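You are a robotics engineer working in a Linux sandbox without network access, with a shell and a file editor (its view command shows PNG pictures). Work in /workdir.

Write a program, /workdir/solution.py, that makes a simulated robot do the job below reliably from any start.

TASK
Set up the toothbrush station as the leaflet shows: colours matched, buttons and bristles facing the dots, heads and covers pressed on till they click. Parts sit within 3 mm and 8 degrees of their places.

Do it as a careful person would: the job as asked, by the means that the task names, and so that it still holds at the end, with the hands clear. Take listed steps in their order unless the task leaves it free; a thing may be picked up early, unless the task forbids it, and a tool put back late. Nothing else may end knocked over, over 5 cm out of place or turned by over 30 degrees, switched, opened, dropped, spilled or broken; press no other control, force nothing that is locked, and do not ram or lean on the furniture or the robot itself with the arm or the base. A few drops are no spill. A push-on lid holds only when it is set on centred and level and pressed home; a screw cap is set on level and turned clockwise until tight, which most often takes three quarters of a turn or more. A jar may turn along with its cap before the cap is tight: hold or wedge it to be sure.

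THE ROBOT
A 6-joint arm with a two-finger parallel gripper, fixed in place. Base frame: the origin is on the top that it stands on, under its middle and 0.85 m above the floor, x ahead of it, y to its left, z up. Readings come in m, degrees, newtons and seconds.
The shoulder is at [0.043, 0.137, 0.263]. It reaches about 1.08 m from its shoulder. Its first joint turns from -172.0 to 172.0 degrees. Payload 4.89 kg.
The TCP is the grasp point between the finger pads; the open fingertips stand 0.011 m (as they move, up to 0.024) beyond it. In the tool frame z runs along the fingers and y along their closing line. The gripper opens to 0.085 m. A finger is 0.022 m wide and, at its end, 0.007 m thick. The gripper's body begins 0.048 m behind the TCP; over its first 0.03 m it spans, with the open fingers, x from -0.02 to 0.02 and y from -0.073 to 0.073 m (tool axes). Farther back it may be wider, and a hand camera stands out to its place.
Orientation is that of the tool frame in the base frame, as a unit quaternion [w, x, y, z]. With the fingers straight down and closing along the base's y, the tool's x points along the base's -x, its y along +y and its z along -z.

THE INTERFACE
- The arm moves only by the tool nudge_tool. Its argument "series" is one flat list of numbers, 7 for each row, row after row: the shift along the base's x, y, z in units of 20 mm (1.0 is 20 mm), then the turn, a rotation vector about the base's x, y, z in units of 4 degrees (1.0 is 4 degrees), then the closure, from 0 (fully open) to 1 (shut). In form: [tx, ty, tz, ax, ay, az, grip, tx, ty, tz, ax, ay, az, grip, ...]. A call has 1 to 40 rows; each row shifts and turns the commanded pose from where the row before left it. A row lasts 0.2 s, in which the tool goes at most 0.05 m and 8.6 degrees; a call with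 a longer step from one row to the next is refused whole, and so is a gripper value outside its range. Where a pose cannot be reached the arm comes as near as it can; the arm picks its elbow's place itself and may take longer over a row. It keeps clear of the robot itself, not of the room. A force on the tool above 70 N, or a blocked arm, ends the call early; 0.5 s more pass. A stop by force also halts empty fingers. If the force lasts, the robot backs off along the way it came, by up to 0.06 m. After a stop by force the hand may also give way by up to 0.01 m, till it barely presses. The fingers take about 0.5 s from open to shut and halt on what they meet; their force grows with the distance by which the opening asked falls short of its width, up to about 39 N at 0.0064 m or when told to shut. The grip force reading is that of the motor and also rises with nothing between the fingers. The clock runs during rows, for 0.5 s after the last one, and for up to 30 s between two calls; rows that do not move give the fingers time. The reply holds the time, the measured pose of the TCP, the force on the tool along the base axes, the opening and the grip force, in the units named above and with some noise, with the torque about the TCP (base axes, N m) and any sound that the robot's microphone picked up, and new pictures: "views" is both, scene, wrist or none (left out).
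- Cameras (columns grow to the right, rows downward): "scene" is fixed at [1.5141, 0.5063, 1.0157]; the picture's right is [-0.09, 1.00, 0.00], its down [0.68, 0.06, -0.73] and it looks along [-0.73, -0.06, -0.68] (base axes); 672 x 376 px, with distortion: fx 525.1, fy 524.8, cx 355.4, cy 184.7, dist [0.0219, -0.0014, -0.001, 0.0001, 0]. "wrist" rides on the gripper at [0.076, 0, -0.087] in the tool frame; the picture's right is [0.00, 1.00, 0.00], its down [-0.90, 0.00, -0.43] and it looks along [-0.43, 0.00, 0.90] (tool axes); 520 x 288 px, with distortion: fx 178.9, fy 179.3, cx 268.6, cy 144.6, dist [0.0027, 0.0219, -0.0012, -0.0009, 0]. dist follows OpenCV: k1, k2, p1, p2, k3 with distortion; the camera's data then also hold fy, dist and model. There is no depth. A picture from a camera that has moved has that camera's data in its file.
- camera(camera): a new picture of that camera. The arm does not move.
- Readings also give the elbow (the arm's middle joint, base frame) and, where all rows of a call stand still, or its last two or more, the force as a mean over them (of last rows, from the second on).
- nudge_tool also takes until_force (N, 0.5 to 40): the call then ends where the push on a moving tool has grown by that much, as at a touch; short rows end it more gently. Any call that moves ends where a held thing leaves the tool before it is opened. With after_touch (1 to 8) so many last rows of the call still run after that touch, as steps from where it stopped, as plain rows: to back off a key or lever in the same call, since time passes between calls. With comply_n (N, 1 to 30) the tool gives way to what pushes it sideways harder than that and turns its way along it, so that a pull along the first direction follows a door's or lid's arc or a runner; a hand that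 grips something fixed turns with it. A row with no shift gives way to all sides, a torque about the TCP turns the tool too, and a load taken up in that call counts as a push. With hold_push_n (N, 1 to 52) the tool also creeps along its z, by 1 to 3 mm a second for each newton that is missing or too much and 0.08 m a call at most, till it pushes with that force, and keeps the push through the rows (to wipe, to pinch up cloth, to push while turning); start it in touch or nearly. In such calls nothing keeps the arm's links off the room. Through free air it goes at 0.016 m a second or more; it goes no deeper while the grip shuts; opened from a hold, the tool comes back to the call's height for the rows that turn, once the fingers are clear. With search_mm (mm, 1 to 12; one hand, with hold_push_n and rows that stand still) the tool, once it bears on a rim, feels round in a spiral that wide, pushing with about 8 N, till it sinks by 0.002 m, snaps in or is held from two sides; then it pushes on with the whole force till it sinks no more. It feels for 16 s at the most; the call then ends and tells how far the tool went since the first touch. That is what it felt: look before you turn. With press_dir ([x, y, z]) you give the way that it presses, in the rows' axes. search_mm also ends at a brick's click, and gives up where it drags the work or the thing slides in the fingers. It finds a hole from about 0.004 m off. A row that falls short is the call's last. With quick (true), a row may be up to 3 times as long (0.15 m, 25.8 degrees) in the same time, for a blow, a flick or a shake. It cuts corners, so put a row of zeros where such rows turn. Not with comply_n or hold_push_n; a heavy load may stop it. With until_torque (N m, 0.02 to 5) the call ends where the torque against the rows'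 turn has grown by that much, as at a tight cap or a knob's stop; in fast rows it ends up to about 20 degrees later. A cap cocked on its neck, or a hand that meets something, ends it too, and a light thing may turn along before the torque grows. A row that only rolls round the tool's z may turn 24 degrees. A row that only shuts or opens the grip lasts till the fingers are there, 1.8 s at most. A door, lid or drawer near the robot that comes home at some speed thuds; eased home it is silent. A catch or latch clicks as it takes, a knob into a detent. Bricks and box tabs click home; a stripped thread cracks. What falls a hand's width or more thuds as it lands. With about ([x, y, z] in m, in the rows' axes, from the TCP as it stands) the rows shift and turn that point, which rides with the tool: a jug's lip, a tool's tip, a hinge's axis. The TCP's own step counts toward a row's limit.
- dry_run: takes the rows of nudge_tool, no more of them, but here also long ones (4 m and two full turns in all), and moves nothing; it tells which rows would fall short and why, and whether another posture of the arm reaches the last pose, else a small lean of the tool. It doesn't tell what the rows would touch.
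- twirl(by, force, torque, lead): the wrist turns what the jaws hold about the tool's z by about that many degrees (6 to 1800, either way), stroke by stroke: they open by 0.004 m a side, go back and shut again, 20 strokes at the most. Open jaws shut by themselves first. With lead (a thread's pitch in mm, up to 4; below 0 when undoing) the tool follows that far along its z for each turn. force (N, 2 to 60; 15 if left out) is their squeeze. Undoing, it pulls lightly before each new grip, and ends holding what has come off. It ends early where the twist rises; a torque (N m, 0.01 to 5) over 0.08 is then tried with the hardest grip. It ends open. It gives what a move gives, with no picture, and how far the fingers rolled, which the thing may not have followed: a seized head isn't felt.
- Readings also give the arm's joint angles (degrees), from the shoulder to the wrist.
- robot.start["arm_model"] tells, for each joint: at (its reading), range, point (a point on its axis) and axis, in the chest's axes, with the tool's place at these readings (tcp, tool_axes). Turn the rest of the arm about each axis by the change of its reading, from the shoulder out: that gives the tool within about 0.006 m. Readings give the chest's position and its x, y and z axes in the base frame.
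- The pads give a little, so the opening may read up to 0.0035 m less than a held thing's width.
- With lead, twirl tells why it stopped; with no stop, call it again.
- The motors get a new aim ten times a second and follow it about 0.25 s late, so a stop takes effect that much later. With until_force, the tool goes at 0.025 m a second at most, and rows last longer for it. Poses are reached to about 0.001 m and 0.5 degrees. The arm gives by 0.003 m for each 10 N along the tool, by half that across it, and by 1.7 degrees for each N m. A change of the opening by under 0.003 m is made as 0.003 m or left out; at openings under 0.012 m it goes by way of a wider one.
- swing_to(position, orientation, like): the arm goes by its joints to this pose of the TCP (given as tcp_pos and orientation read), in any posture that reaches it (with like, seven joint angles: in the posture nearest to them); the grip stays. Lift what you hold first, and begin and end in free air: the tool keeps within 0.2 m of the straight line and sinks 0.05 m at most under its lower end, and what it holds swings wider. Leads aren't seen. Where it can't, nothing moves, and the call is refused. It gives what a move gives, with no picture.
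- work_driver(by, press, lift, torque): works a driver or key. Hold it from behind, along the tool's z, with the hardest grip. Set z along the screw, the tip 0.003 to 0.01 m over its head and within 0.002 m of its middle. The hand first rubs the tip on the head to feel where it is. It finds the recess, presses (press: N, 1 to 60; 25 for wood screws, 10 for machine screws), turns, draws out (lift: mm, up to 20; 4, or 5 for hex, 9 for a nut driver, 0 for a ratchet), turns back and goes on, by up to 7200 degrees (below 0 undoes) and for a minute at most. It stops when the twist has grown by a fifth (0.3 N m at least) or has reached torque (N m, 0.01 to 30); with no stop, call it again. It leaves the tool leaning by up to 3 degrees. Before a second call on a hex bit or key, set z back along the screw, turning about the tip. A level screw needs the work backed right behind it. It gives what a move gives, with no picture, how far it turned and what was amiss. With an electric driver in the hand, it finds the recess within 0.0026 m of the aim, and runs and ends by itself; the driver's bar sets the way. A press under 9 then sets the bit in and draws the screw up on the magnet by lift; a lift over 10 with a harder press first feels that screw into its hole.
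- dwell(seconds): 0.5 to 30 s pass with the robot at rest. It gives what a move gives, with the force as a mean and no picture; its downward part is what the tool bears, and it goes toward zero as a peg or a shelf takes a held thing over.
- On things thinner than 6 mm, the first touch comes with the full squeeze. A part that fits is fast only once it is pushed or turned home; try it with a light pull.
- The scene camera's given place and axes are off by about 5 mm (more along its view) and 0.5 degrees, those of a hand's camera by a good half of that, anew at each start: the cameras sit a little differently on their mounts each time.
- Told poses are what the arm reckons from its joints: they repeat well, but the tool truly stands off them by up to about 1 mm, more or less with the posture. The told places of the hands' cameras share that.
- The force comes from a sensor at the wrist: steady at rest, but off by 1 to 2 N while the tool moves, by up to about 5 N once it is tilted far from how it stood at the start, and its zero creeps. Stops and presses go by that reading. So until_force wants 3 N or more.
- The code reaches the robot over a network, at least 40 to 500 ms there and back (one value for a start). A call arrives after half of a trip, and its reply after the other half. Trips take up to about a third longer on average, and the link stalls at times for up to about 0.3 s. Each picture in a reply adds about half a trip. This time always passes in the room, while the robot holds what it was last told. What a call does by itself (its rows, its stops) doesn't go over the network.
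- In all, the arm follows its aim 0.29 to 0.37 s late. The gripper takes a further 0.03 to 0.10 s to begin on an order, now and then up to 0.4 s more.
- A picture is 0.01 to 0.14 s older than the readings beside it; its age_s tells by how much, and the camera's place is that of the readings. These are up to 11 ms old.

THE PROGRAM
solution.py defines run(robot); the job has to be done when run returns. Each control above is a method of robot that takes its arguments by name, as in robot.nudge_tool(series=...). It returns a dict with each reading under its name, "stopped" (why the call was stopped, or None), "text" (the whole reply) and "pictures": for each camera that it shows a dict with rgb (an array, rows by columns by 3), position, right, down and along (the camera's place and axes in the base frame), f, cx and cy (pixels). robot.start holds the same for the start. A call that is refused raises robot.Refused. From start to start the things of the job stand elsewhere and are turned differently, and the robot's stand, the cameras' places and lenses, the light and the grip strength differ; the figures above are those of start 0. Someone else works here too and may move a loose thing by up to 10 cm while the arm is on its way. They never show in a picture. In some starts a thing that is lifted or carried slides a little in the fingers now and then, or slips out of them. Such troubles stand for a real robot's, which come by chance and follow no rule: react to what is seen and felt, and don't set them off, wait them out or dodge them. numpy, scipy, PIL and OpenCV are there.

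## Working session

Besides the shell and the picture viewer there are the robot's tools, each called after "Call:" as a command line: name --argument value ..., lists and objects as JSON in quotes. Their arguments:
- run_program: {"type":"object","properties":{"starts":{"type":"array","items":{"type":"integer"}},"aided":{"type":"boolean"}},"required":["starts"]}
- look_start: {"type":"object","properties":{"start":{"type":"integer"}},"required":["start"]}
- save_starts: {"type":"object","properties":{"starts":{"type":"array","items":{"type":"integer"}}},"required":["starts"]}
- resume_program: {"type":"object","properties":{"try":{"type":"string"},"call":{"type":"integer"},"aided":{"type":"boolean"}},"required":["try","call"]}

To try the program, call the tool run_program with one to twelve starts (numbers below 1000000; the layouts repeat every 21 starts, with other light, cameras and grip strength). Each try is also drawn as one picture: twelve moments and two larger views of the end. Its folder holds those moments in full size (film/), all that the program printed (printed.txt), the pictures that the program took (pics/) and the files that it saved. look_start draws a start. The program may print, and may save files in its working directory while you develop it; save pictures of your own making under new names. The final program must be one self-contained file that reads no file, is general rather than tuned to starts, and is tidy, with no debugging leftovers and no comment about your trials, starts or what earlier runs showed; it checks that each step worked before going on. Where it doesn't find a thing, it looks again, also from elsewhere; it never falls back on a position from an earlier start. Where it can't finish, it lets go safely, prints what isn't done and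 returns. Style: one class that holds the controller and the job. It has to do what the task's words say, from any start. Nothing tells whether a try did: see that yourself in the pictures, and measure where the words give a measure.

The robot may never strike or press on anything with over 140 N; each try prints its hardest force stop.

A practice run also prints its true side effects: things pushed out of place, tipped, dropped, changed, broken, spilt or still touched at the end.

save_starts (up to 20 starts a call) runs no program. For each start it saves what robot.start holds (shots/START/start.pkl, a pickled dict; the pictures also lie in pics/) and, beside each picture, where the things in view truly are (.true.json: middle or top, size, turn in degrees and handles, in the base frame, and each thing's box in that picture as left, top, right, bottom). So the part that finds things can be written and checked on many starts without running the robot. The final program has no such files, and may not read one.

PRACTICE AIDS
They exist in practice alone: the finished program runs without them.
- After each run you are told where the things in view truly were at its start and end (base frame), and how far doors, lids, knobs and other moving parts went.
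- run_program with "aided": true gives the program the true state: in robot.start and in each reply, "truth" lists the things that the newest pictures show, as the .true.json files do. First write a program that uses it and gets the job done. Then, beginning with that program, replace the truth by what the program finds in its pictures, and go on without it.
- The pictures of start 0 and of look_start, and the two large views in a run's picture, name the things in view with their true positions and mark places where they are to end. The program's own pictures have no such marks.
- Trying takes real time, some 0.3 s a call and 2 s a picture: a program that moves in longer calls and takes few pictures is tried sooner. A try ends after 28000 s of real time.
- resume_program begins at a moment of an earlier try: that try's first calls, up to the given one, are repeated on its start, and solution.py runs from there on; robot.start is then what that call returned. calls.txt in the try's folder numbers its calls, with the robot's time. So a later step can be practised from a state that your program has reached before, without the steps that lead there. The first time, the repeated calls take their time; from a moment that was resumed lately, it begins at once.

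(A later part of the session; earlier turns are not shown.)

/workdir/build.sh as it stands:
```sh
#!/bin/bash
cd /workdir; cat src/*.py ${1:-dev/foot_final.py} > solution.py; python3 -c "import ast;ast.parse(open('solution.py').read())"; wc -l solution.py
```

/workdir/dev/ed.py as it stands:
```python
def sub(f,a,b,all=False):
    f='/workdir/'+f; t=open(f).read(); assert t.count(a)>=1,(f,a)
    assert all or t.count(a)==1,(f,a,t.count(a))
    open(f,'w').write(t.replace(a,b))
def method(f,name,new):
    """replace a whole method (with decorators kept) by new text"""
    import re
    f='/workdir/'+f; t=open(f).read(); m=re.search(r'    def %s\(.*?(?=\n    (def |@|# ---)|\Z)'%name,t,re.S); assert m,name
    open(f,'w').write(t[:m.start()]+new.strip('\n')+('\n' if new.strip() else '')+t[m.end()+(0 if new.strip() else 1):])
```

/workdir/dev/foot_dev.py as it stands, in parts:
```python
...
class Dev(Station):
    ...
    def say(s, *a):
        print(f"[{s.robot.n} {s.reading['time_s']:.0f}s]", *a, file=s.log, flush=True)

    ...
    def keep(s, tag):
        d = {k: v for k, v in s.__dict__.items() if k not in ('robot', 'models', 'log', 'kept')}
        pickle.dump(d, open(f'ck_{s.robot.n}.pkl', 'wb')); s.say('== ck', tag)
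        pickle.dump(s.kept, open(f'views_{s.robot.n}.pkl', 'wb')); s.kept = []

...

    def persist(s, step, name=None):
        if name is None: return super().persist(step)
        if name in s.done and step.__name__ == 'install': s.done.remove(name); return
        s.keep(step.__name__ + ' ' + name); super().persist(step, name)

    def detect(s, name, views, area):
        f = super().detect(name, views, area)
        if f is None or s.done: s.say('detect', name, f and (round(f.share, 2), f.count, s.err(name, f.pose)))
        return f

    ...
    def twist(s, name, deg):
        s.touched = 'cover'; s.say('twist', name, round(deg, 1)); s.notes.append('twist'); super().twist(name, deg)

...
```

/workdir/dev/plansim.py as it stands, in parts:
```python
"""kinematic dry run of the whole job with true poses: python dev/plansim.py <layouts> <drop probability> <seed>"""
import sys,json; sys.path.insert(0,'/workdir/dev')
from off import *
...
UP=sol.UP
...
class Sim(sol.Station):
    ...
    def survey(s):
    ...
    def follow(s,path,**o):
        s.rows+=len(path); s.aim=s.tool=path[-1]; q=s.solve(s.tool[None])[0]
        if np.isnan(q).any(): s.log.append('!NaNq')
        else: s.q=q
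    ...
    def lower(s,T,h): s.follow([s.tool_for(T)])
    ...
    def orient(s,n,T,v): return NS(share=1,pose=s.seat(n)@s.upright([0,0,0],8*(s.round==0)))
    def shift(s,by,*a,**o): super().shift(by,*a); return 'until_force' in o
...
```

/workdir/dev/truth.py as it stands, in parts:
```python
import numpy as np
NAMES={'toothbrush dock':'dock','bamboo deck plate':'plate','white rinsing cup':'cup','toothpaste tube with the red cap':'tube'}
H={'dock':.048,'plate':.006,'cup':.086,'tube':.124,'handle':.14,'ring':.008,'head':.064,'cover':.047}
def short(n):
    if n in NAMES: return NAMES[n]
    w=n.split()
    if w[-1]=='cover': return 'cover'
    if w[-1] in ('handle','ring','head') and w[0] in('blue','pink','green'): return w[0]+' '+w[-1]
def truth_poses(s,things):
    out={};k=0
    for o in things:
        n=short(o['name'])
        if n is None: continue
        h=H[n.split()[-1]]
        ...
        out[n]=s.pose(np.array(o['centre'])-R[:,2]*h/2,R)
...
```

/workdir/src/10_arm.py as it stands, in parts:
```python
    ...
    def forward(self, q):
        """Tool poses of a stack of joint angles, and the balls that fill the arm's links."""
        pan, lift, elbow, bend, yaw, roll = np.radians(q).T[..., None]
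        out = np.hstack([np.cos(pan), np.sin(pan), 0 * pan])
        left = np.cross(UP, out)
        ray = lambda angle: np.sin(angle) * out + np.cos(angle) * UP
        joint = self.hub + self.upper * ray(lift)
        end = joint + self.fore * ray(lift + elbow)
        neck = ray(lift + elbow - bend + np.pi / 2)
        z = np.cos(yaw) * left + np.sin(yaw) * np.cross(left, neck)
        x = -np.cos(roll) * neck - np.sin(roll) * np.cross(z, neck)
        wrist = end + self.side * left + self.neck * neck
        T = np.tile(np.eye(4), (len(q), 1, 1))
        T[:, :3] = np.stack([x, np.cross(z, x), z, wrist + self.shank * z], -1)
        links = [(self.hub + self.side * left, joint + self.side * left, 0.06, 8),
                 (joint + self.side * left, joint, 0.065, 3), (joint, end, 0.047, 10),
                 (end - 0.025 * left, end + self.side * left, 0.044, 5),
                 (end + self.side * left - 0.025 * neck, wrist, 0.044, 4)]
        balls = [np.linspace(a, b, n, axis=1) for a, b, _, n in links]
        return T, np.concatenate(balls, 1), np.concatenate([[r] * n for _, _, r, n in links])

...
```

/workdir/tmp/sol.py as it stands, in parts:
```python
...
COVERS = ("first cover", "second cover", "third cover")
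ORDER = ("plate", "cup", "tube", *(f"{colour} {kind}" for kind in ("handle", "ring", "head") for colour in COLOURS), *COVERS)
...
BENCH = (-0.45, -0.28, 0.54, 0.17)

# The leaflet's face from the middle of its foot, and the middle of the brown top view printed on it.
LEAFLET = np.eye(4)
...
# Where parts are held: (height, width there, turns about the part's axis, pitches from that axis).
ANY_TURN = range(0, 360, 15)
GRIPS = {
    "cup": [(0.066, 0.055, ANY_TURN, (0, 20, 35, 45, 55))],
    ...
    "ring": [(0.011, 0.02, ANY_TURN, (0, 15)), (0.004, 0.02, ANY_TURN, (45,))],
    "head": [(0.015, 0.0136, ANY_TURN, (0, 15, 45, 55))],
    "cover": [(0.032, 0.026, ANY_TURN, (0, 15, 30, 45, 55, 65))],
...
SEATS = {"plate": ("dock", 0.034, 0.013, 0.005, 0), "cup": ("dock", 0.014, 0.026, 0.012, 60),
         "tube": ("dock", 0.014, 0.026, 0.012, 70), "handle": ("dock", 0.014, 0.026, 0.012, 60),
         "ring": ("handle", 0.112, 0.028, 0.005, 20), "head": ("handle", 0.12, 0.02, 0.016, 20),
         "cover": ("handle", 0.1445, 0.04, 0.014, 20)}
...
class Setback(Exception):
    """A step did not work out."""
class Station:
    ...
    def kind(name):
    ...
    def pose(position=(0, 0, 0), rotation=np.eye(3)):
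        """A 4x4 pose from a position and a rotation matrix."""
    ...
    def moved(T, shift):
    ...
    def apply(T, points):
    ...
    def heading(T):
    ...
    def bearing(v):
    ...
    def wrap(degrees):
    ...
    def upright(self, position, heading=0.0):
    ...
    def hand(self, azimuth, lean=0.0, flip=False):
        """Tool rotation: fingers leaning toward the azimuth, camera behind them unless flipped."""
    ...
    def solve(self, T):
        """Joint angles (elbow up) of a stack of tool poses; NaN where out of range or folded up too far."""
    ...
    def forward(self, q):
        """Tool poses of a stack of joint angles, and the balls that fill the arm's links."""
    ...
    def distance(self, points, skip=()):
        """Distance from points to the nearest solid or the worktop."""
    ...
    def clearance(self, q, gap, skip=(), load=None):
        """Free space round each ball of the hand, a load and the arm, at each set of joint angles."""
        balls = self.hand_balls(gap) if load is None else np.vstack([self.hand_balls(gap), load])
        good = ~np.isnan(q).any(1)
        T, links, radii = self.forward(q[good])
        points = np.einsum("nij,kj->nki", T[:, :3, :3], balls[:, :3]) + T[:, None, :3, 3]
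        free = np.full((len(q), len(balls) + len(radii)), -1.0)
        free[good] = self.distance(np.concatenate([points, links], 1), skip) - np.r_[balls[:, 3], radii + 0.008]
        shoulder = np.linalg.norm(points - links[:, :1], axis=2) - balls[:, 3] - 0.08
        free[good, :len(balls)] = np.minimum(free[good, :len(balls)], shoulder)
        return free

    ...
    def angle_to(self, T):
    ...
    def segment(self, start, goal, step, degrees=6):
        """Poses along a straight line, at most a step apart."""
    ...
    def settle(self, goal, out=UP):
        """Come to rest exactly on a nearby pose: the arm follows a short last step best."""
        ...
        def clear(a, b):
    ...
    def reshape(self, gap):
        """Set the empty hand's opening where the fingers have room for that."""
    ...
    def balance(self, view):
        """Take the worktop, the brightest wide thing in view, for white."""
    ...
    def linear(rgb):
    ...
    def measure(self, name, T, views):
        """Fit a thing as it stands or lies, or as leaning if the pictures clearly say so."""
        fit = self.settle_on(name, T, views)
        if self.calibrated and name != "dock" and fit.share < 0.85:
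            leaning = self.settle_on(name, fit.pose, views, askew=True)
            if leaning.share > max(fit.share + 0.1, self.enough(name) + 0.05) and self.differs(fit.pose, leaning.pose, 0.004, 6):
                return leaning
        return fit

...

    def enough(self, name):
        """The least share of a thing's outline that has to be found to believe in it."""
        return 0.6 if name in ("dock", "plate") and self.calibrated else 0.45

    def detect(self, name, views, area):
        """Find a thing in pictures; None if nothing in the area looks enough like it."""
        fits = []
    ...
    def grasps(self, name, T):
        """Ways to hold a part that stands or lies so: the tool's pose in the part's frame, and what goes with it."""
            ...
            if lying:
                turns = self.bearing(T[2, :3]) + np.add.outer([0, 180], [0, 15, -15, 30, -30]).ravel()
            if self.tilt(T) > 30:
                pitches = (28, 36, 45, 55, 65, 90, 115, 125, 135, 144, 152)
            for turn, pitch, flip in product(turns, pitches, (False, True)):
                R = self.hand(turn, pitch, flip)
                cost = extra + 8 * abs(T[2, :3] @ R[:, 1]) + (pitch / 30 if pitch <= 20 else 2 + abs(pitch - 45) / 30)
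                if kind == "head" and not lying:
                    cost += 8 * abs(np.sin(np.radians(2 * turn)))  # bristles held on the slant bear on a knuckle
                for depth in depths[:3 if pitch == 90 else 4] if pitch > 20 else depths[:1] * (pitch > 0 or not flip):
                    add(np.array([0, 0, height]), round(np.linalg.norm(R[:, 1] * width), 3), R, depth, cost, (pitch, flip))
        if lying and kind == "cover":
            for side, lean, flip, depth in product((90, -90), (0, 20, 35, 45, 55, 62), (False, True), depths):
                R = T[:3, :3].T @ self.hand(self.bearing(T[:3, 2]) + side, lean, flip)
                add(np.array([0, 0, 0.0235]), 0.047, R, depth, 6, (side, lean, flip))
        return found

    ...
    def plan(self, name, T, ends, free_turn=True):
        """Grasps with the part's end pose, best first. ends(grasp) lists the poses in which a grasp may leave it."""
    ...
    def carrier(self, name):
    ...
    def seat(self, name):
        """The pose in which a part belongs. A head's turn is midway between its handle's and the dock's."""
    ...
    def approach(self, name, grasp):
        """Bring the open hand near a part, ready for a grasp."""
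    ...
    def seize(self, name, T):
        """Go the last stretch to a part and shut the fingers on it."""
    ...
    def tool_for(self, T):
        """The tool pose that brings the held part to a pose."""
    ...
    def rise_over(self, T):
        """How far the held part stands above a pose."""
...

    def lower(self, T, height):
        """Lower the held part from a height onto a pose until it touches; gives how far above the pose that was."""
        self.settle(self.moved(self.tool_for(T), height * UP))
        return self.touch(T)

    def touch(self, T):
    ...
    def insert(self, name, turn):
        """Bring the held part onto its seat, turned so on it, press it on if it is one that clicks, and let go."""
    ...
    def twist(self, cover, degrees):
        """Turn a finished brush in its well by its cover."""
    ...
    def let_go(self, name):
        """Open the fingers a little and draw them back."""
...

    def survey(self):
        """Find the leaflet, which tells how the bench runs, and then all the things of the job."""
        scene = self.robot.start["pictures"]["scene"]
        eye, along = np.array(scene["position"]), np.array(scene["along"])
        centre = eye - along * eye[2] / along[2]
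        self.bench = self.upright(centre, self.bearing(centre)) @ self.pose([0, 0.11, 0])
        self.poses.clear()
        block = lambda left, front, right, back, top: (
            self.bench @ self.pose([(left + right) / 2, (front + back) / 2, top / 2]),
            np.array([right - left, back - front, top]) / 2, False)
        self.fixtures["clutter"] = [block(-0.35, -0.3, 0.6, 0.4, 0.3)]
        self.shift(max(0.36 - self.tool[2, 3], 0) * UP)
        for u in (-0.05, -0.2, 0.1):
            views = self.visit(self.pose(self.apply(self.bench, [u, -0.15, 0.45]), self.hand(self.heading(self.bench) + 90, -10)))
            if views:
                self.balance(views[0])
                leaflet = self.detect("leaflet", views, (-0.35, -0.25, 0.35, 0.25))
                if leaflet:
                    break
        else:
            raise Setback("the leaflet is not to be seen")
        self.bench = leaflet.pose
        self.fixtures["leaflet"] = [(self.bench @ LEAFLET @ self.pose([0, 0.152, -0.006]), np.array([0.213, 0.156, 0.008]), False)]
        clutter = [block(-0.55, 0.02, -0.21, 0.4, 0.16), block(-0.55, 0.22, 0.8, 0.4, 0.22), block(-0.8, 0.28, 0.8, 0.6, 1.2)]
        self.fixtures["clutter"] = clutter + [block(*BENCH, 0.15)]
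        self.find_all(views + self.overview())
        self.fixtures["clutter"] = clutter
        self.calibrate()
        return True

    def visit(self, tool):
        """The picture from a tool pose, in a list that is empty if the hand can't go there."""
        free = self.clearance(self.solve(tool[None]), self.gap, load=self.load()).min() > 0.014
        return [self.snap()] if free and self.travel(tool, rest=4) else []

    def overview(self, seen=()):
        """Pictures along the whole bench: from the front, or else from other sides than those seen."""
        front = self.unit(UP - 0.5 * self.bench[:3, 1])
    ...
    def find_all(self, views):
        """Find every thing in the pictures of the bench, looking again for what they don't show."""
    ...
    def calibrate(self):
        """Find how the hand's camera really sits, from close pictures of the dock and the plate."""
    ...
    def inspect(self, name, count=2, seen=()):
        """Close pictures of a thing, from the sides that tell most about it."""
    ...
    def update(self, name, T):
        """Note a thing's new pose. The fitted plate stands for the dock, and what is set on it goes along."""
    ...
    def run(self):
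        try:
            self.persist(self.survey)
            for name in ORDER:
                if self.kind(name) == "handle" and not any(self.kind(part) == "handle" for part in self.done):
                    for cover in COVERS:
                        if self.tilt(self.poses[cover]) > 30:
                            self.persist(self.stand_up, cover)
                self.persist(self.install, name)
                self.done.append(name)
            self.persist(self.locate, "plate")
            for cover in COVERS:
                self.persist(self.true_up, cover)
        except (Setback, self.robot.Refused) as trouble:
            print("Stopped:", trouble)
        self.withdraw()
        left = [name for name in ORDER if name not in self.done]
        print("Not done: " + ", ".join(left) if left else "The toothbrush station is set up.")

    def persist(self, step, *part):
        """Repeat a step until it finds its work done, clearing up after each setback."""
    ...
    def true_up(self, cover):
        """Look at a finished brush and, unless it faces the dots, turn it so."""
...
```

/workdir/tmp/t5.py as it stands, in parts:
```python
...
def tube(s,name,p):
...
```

```bash
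cd /workdir && cp -r src tmp/src_ctx6 && cat dev/ed.py && cat > tmp/e1.py <<'E'
import sys; sys.path.insert(0,'/workdir/dev')
from ed import *
sub('00_head','''    "head": [(0.015, 0.0136, ANY_TURN, (0, 15, 45, 55))],''','''    "head": [(0.015, 0.0136, HEAD_FLATS, (0, 15, 45, 55))],''')
sub('00_head','''ANY_TURN = range(0, 360, 15)
''','''# A head's band has ten flats; held across its corners it would roll in the fingers.
ANY_TURN = range(0, 360, 15)
HEAD_FLATS = range(0, 360, 36)
''')
sub('40_hands','''                    cost += 8 * abs(np.sin(np.radians(2 * turn)))''','''                    cost += 8 * abs(np.sin(np.radians(2 * turn)))''')
sub('35_find','''if self.calibrated and name != "dock" and fit.share < 0.85:''','''if self.calibrated and name in ORDER and fit.share < 0.85:''')
sub('10_arm','radii + 0.008]','radii + 0.02]')
method('10_arm','settle','''    def settle(self, goal, out=UP, **options):
        """Come to rest exactly on a nearby pose: the arm follows a short last step best. Gives why it stopped early."""
        for _ in range(2):
            stopped = self.follow(self.segment(self.aim, self.moved(goal, 0.005 * out), 0.01) + [goal] * 5, **options)
            self.aim = self.tool
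            if stopped or np.linalg.norm(self.tool[:3, 3] - goal[:3, 3]) < 0.0005 and self.angle_to(goal) < 0.5:
                return stopped
        return None
''')
method('40_hands','lower','''    def lower(self, T, height):
        """Lower the held part from a height onto a pose until it touches; gives how far above the pose that was."""
        early = self.settle(self.moved(self.tool_for(T), height * UP), until_force=6)
        return self.rise_over(T) if early else self.touch(T)
''')
method('50_see','survey','''    def survey(self):
        """Find the leaflet, which tells how the bench runs, and then all the things of the job."""
        scene = self.robot.start["pictures"]["scene"]
        eye, along = np.array(scene["position"]), np.array(scene["along"])
        centre = eye - along * eye[2] / along[2]
        self.bench, self.mount = self.upright(centre, self.bearing(centre)) @ self.pose([0, 0.11, 0]), np.eye(4)
        self.poses.clear()
        self.fixtures.update(leaflet=[], clutter=[self.block(-0.35, -0.3, 0.6, 0.4, 0.3)])
        self.shift(max(0.36 - self.tool[2, 3], 0) * UP)
        views = self.find_leaflet()
        self.fixtures["leaflet"] = [(self.bench @ LEAFLET @ self.pose([0, 0.152, -0.006]), np.array([0.213, 0.156, 0.008]), False)]
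        clutter = [self.block(*extent) for extent in CLUTTER]
        self.fixtures["clutter"] = clutter + [self.block(*BENCH, 0.15)]
        self.find_all(views + self.overview())
        self.fixtures["clutter"] = clutter
        self.calibrate()
        return True

    def block(self, left, front, right, back, top):
        """A solid that stands on the bench."""
        middle = [(left + right) / 2, (front + back) / 2, top / 2]
        return self.bench @ self.pose(middle), np.array([right - left, back - front, top]) / 2, False

    def find_leaflet(self):
        """Take the bench's frame from the leaflet, as seen from two places at least. Gives the pictures."""
        views = []
        for u, lean in ((-0.15, 5), (0.07, 5), (-0.04, -8), (0.18, 12), (-0.26, 12)):
            place = self.apply(self.bench, [u, -0.15 + 0.02 * (self.round % 3), 0.45])
            views += self.visit(self.pose(place, self.hand(self.heading(self.bench) + 90, lean)))
            if len(views) > 1:
                self.balance(views)
                leaflet = self.detect("leaflet", views, (-0.3, -0.2, 0.3, 0.2))
                if leaflet:
                    self.bench = leaflet.pose
                    return views
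        raise Setback("the leaflet is not to be seen")
''')
sub('00_head','''# The leaflet's face''','''# Blocks (left, front, right, back, top) round the other things that stand behind that stretch.
CLUTTER = [(-0.55, 0.02, -0.21, 0.4, 0.16), (-0.55, 0.22, 0.8, 0.4, 0.22), (-0.8, 0.28, 0.8, 0.6, 1.2)]

# The leaflet's face''')
method('30_vision','balance','''    def balance(self, views):
        """Take the worktop, the brightest wide thing in view, for white."""
        rgb = np.concatenate([view.rgb.reshape(-1, 3) for view in views[:2]])
        light = self.linear(rgb[rgb.max(1) < 250])
        light = light[light.sum(1) > np.percentile(light.sum(1), 80)]
        self.white = np.median(light / light[:, 1:2], axis=0)
''')
method('35_find','enough','''    def enough(self, name):
        """The least share of a thing's outline that has to be found to believe in it."""
        if name == "leaflet":
            return 0.7
        return 0.6 if name in ("dock", "plate") and self.calibrated else 0.45
''')
method('60_job','true_up','''    def true_up(self, name, hold):
        """Look at a part in its well and, unless it faces the dots, turn it so by what there is to hold."""
        self.reshape(0.085)
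        fit = self.orient(name, self.poses[name], self.inspect(name))
        if fit.share < self.enough(name):
            raise Setback("the " + name + " is no longer where it was")
        self.poses[name] = fit.pose
        turn = self.wrap(self.heading(self.poses["dock"]) - self.heading(fit.pose))
        if abs(turn) < min(4 + self.round / 2, 6):
            return True
        self.twist(hold, turn)
        return False
''')
sub('60_job','''            for cover in COVERS:
                self.persist(self.true_up, cover)
''','''            for cover in COVERS:
                self.persist(self.true_up, self.carrier(cover), cover)
            self.persist(self.true_up, "tube", "tube")
''')
method('40_hands','twist','''    def twist(self, name, degrees):
        """Turn the tube, or a finished brush by its cover, in its well."""
        if name in COVERS:
            self.poses[name] = self.seat(name)
        T = self.poses[name]
        end = T @ self.upright([0, 0, 0], degrees)
        for grasp, _ in self.plan(name, T, lambda grasp: [end] if grasp.pitch <= SEATS[self.kind(name)][4] else [], False):
            self.approach(name, grasp)
            self.seize(name, T)
            self.follow(self.segment(self.aim, end @ grasp.pose, 0.005, 2) + [end @ grasp.pose] * 2)
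            return self.let_go(name)
        raise Setback("the hand can't get at the " + name)
''')
E
python tmp/e1.py; cat dev/plansim.py; cat dev/ps.sh
```

```text
def sub(f,a,b,all=False):
    f='/workdir/'+f; t=open(f).read(); assert t.count(a)>=1,(f,a)
    assert all or t.count(a)==1,(f,a,t.count(a))
    open(f,'w').write(t.replace(a,b))
def method(f,name,new):
    """replace a whole method (with decorators kept) by new text"""
    import re
    f='/workdir/'+f; t=open(f).read(); m=re.search(r'    def %s\(.*?(?=\n    (def |@|# ---)|\Z)'%name,t,re.S); assert m,name
    open(f,'w').write(t[:m.start()]+new.strip('\n')+('\n' if new.strip() else '')+t[m.end()+(0 if new.strip() else 1):])
"""kinematic dry run of the whole job with true poses: python dev/plansim.py <layouts> <drop probability> <seed>"""
import sys,json; sys.path.insert(0,'/workdir/dev')
from off import *
from types import SimpleNamespace as NS
UP=sol.UP
class Rob:
    class Refused(Exception): pass
    def __init__(s,st): s.start=st
class Sim(sol.Station):
    def __init__(s,n,pdrop,seed):
        st=pickle.load(open(f'/workdir/shots/{n}/start.pkl','rb')); super().__init__(Rob(st)); s.n=n; s.pdrop=pdrop; s.rng=np.random.default_rng(seed*100+n); s.log=[]; s.rows=0; s.q=super().joints()
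        tr=[]
        for f in glob.glob(f'/workdir/shots/{n}/pics/*.true.json'):
            j=json.load(open(f)); j=j if isinstance(j,list) else j.get('things',j)
            for o in j:
                if not any(o['name']==p['name'] and np.allclose(o['centre'],p['centre']) for p in tr): tr.append(o)
        s.P=truth_poses(s,tr)
    def survey(s):
        P=s.P; hd=round(s.heading(P['plate'])/45)*45; B=s.upright([.06,0,0],hd)@s.pose([.62,.099,0]); I=np.linalg.inv(B)
        c=sum(P[k+' ring'][:3,3] for k in sol.COLOURS)/3
        s.bench=B@s.pose([0,(s.apply(I,P['plate'][:3,3])[1]+.168+s.apply(I,c)[1]+.195)/2,0])
        block = lambda left, front, right, back, top: (s.bench @ s.pose([(left + right) / 2, (front + back) / 2, top / 2]), np.array([right - left, back - front, top]) / 2, False)
        s.fixtures["leaflet"] = [(s.bench @ sol.LEAFLET @ s.pose([0, 0.152, -0.006]), np.array([0.213, 0.156, 0.008]), False)]
        s.fixtures["clutter"] = [block(-0.55, 0.02, -0.21, 0.4, 0.16), block(-0.55, 0.22, 0.8, 0.4, 0.22), block(-0.8, 0.28, 0.8, 0.6, 1.2)]
        P['tray']=P['plate']@s.pose([.042,.035,0]); P['tray'][2,3]=0; P['rack']=s.upright(c*[1,1,0],s.heading(P['blue ring']))@s.pose([0,.06,0]); P['dock'][2,3]=0
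        s.poses=dict(P); s.calibrated=True; s.shift(max(0.36 - s.tool[2, 3], 0) * UP); s.log.append(f'ov{len(s.overview())}'); return True
    def follow(s,path,**o):
        s.rows+=len(path); s.aim=s.tool=path[-1]; q=s.solve(s.tool[None])[0]
        if np.isnan(q).any(): s.log.append('!NaNq')
        else: s.q=q
    def joints(s): return s.q
    def set_gap(s,g): s.gap=g
    def grip(s,name): s.gap=s.grasp.width
    def snap(s): return NS(told=s.tool@s.eye)
    def gone(s,*a): return False
    def examine(s,*a): return True
    def recheck(s,name):
        c=s.carrier(name)
        if len(s.inspect(c))<2: s.log.append('!fewviews '+c)
    def locate(s,name):
        v=s.inspect(name)
        if len(v)<2+(s.kind(name) in('head','tube') and s.tilt(s.poses[name])<30): s.log.append(f'!views{len(v)} '+name)
        return v
    def holding(s): return True
    def detour(s,*a):
        t=time.time(); r=super().detour(*a); s.log.append(f'detour{len(r) if r else None}/{time.time()-t:.0f}s'); return r
    def check_load(s):
        if s.rng.random()<s.pdrop and s.held!='plate':
            name,s.held=s.held,None; src=s.grasp.source; k=s.kind(name)
            for _ in range(300):
                p=src[:3,3]+s.rng.normal(0,.035,3); p[2]=s.floor(p)
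                if s.apply(np.linalg.inv(s.bench),p)[1]<-.24: continue
                T=s.upright(p) if k=='ring' else s.lying(name,p,s.spin(UP,s.rng.uniform(0,360))@s.spin([0,1,0],90)@s.spin(UP,s.rng.uniform(0,360)))
                h,r=sol.BULK[k][-1][1],sol.BULK[k][0][2]
                pts=s.apply(T,[[0,0,z] for z in np.linspace(r*.6,h-r*.6,8)]) if k!='ring' else T[None,:3,3]+.01*UP
                if s.distance(pts,(name,)).min()>r*.9-.002: s.poses[name]=T; break
            s.log.append('DROP'); raise sol.Setback('drop')
    def take(s,name,g,views):
        s.log.append(f"{name[0]}{s.kind(name)[:2]}{'L' if s.tilt(s.poses[name])>30 else ''}:{g.pitch:.0f}/{g.style[1]*1000:.0f}"); super().take(name,g,views)
    def feel_in(s,T,lead,caught): s.follow([s.tool_for(T)]); return True
    def lower(s,T,h): s.follow([s.tool_for(T)])
    def press(s,n): s.clicked.add(n); return True
    def search(s): s.retreat([s.gap],.22); s.overview()
    def orient(s,n,T,v): return NS(share=1,pose=s.seat(n)@s.upright([0,0,0],8*(s.round==0)))
    def shift(s,by,*a,**o): super().shift(by,*a); return 'until_force' in o
    def trace(s,what,*a):
        if what=='SETBACK' and str(a[1])!='drop': s.log.append('!'+str(a[1]))
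if __name__=='__main__':
    import io,contextlib
    for n in eval(sys.argv[1]):
        t=time.time(); s=Sim(n,float(sys.argv[2]),int(sys.argv[3]))
        with contextlib.redirect_stdout(io.StringIO()): s.run()
        print(n,'OK' if len(s.done)==15 else 'FAIL',f'{time.time()-t:.0f}s',' '.join(s.log),flush=True)
#!/bin/bash
cd /workdir; (OMP_NUM_THREADS=1 python dev/plansim.py "range(0,21,2)" $1 $2 > tmp/ps0.txt 2>&1 & OMP_NUM_THREADS=1 python dev/plansim.py "range(1,21,2)" $1 $2 > tmp/ps1.txt 2>&1; wait); cat tmp/ps0.txt tmp/ps1.txt | sed 's/ [a-zL]*:[0-9]*\/[-0-9]*//g' | cut -c1-200Traceback (most recent call last):
  File "/workdir/tmp/e1.py", line 3, in <module>
    sub('00_head','''    "head": [(0.015, 0.0136, ANY_TURN, (0, 15, 45, 55))],''','''    "head": [(0.015, 0.0136, HEAD_FLATS, (0, 15, 45, 55))],''')
    ~~~^^^^^^^^^^^^^^^^^^^^^^^^^^^^^^^^^^^^^^^^^^^^^^^^^^^^^^^^^^^^^^^^^^^^^^^^^^^^^^^^^^^^^^^^^^^^^^^^^^^^^^^^^^^^^^^^^^^^^^^^^^^^^^^^^^^^^^^^^^^^^
  File "/workdir/dev/ed.py", line 2, in sub
    f='/workdir/'+f; t=open(f).read(); assert t.count(a)>=1,(f,a)
                       ~~~~^^^
FileNotFoundError: [Errno 2] No such file or directory: '/workdir/00_head'
```

```bash
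cd /workdir && sed -i "s|f='/workdir/'+f;|f='/workdir/'+(f if '/' in f else 'src/'+f+'.py');|" dev/ed.py && sed -i "s|'''                    cost += 8 \* abs(np.sin(np.radians(2 \* turn)))''')|'''                    cost += 8 * np.sin(np.radians(2 * turn)) ** 2''')|" tmp/e1.py && python tmp/e1.py && grep -n "np.radians(2" src/40_hands.py && python - <<'E'
import sys; sys.path.insert(0,'/workdir/dev')
from ed import *
sub('dev/foot_dev.py','''    def persist(s, step, name=None):
        if name is None: return super().persist(step)
        if name in s.done and step.__name__ == 'install': s.done.remove(name); return
        s.keep(step.__name__ + ' ' + name); super().persist(step, name)''','''    def persist(s, step, *part):
        if not part: return super().persist(step)
        if part[0] in s.done and step.__name__ == 'install': s.done.remove(part[0]); return
        s.keep(step.__name__ + ' ' + part[0]); super().persist(step, *part)''')
sub('dev/foot_dev.py',"if f is None or s.done:","if f is None or s.done or name == 'leaflet':")
sub('dev/foot_dev.py',"s.touched = 'cover'; s.say('twist'","s.touched = name; s.say('twist'")
E
sed -i 's/s.balance(D\[.high.\]\[0\])/s.balance(D["high"])/' dev/off.py; time dev/ps.sh 0 0
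```

```text
33:                    cost += 8 * np.sin(np.radians(2 * turn)) ** 2  # bristles held on the slant bear on a knuckle
0 OK 17s ov4 !views2 tube detour4/0s detour5/0s
2 OK 24s ov4
4 OK 22s ov4 !views2 tube detour3/0s detour3/0s
6 OK 28s ov4
8 OK 20s ov4 detour5/0s detour4/0s detour3/0s
10 OK 28s ov4
12 FAIL 15s ov4 !the hand can't get at the second cover !the hand can't get at the second cover !the hand can't get at the second cover !the hand can't get at the second cover !the hand can't get at t
14 OK 24s ov4 detour5/0s detour4/0s detour6/0s detour4/0s
16 OK 15s ov4 !views2 tube
18 OK 20s ov4
20 OK 15s ov4 detour3/0s detour3/0s detour3/0s detour3/0s detour4/0s detour3/0s detour4/0s detour3/0s detour4/0s detour3/0s
1 OK 16s ov4 detour4/0s detour3/0s detour6/0s
3 OK 46s ov4 detour5/0s detour4/0s
5 OK 28s ov4 !views2 tube detour3/0s detour4/0s detour3/0s detour4/0s detour3/0s detour4/0s detour5/0s
7 OK 20s ov4 detour3/0s detour3/0s detour4/0s detour3/0s detour4/0s detour3/0s detour3/0s
9 OK 15s ov4 !views2 tube detour3/0s
11 OK 36s ov4 !views2 tube detour4/0s
13 OK 30s ov4
15 OK 23s ov4
17 OK 28s ov4 detour5/0s detour3/0s
19 OK 15s ov4 detour4/0s detour3/0s
real	4m17.192s
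user	7m57.579s
sys	0m4.278s
```

```bash
cd /workdir
cat > tmp/t68.py <<'E'
import sys; sys.path.insert(0,'/workdir/dev')
from plansim import *
import io,contextlib
class S2(Sim):
    def restage(s,name,views):
        try: return super().restage(name,views)
        except sol.Setback as e:
            if "can't get at" in str(e): s.name=name; raise KeyboardInterrupt
            raise
s=S2(12,0,0)
try: s.run()
except KeyboardInterrupt: pass
print(s.log[-6:]); name=s.name; T=s.poses[name]; print(name,T[:3,3],T[:3,2],{k:v[:2,3].round(3) for k,v in s.poses.items() if k in ('dock','tube','cup',*sol.COVERS)})
G=s.grasps(name,T); tools=T@np.array([g.pose for g in G]); q=s.solve(tools); ok=~np.isnan(q).any(1); print(len(G),ok.sum())
rows=[]
for g,qq in zip(np.array(G)[ok],q[ok]):
    c=s.clearance(qq[None],g.opening)[0]; h=c[:-30].min(); l=c[-30:]
    if h>-.0025: rows.append((round(l.min()*1000,1),int(l.argmin()),round(h*1000,1),g.style))
for r in sorted(rows,reverse=True)[:12]: print(r)
E
OMP_NUM_THREADS=1 python tmp/t68.py
```

```text
['ov4', 'ppl:0/6', 'ccu:45/10', 'ttu:35/10']
second cover [1.1036 0.1336 0.013 ] [-0.0698  0.9976  0.    ] {'dock': array([0.685, 0.003]), 'cup': array([0.724, 0.032]), 'tube': array([ 0.696, -0.049]), 'first cover': array([0.868, 0.083]), 'second cover': array([1.104, 0.134]), 'third cover': array([0.968, 0.082])}
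1912 24
(np.float64(-13.0), 26, np.float64(6.8), (np.float64(0.0235), -0.003, 0.014, -90, 45, False))
(np.float64(-13.0), 26, np.float64(3.3), (np.float64(0.0235), -0.003, 0.007, -90, 45, False))
(np.float64(-14.4), 26, np.float64(6.7), (np.float64(0.0235), 0.001, 0.014, -90, 45, False))
(np.float64(-14.4), 26, np.float64(3.3), (np.float64(0.0235), 0.001, 0.007, -90, 45, False))
(np.float64(-15.7), 26, np.float64(4.7), (np.float64(0.0235), 0.005, 0.014, -90, 45, False))
(np.float64(-15.7), 26, np.float64(3.3), (np.float64(0.0235), 0.005, 0.007, -90, 45, False))
(np.float64(-17.3), 26, np.float64(1.6), (np.float64(0.0235), 0.0095, 0.014, -90, 45, False))
(np.float64(-17.3), 26, np.float64(0.5), (np.float64(0.0235), 0.0095, 0.007, -90, 45, False))
```

```bash
cd /workdir && python - <<'E'
import sys; sys.path.insert(0,'/workdir/dev')
from ed import *
sub('10_arm','radii + 0.02]','radii + 0.008]')
sub('10_arm','(joint, end, 0.047, 10)','(joint, end, 0.056, 10)')
sub('10_arm','(end - 0.025 * left, end + self.side * left, 0.044, 5),','(end - 0.025 * left, end + 0.05 * left, 0.058, 3), (end + 0.09 * left, end + self.side * left, 0.044, 2),')
E
sed -n '/links = /,/return T/p' src/10_arm.py; time dev/ps.sh 0 0 | sed 's/ detour[0-9]*\/0s//g'
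```

```text
        links = [(self.hub + self.side * left, joint + self.side * left, 0.06, 8),
                 (joint + self.side * left, joint, 0.065, 3), (joint, end, 0.056, 10),
                 (end - 0.025 * left, end + 0.05 * left, 0.058, 3), (end + 0.09 * left, end + self.side * left, 0.044, 2),
                 (end + self.side * left - 0.025 * neck, wrist, 0.044, 4)]
        balls = [np.linspace(a, b, n, axis=1) for a, b, _, n in links]
        return T, np.concatenate(balls, 1), np.concatenate([[r] * n for _, _, r, n in links])
0 OK 16s ov4 !views2 tube
2 OK 26s ov4
4 OK 23s ov4 !views2 tube
6 OK 27s ov4
8 OK 21s ov4 detour4/1s
10 OK 26s ov4
12 FAIL 15s ov4 !the hand can't get at the second cover !the hand can't get at the second cover !the hand can't get at the second cover !the hand can't get at the second cover !the hand can't get at t
14 OK 24s ov4 detour4/1s
16 OK 15s ov4 !views2 tube
18 OK 20s ov4
20 OK 15s ov4
1 OK 16s ov4
3 OK 40s ov4
5 OK 27s ov4 !views2 tube
7 OK 21s ov4
9 OK 16s ov4 !views2 tube
11 OK 38s ov4 !views2 tube
13 OK 28s ov4
15 OK 23s ov4
17 OK 29s ov4
19 OK 15s ov4
real	4m13.640s
user	7m53.711s
sys	0m3.981s
```

```bash
cd /workdir && cat >> tmp/t68.py <<'E'
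g=[g for g in G if g.style[1:]==(-0.003,0.014,-90,45,False)][0]
q=s.solve((T@g.pose)[None]); c=s.clearance(q,g.opening)[0][-30:]; _,L,R=s.forward(q)
print(q.round(1)); 
for k in np.argsort(c)[:5]:
    near=min(list(s.poses)+list(s.fixtures),key=lambda n:s.distance(L[0,k][None],[m for m in list(s.poses)+list(s.fixtures) if m!=n])[0])
    print(k,L[0,k].round(3),round(c[k]*1000,1),near)
for r in sorted(set((g.style[3:],) for g,o in zip(G,ok) if o),key=str): print(r,end=' ')
E
OMP_NUM_THREADS=1 python tmp/t68.py | tail -8; grep "take second\|take third\|take first" runs/019_start12/dev.log
```

```text
(np.float64(-12.2), 17, np.float64(0.5), (np.float64(0.0235), 0.0095, 0.007, -90, 45, False))
[[  0.7  87.   26.3 158.2  87.6  -2.4]]
17 [0.725 0.008 0.182] -4.4 tube
26 [0.825 0.143 0.113] -1.0 leaflet
18 [0.765 0.008 0.165] 4.8 cup
25 [0.843 0.143 0.131] 6.3 leaflet
16 [0.684 0.007 0.2  ] 6.5 tube
((-90, 45, False),) ((-90, 55, False),) ((-90, 62, False),) [213 442s] take second cover 1.0 0.032 (0.014, 45, True)
[707 1470s] take first cover 9.5 0.032 (0.014, 15, False)
[735 1528s] take second cover 9.5 0.032 (0.014, 0, False)
[762 1584s] take third cover 9.5 0.032 (0.014, 0, False)
```

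```bash
cd /workdir && python - <<'E'
import sys; sys.path.insert(0,'/workdir/dev')
from ed import *
sub('10_arm','(joint, end, 0.056, 10)','(joint, end, 0.047, 10)')
E
OMP_NUM_THREADS=1 python dev/plansim.py "[12]" 0 0 | cut -c1-400; ./build.sh dev/foot_dev.py; ls tmp/resume.txt
```

```text
12 OK 24s ov4 ppl:0/6 ccu:45/10 ttu:35/10 scoL:90/-3 scoL:55/-3 bha:0/10 pha:0/10 gha:0/10 bri:0/10 pri:15/10 gri:0/10 bhe:15/10 phe:0/10 ghe:0/10 fco:0/10 sco:0/10 detour4/0s tco:15/10 detour4/0s
1825 solution.pyls: cannot access 'tmp/resume.txt': No such file or directory
```

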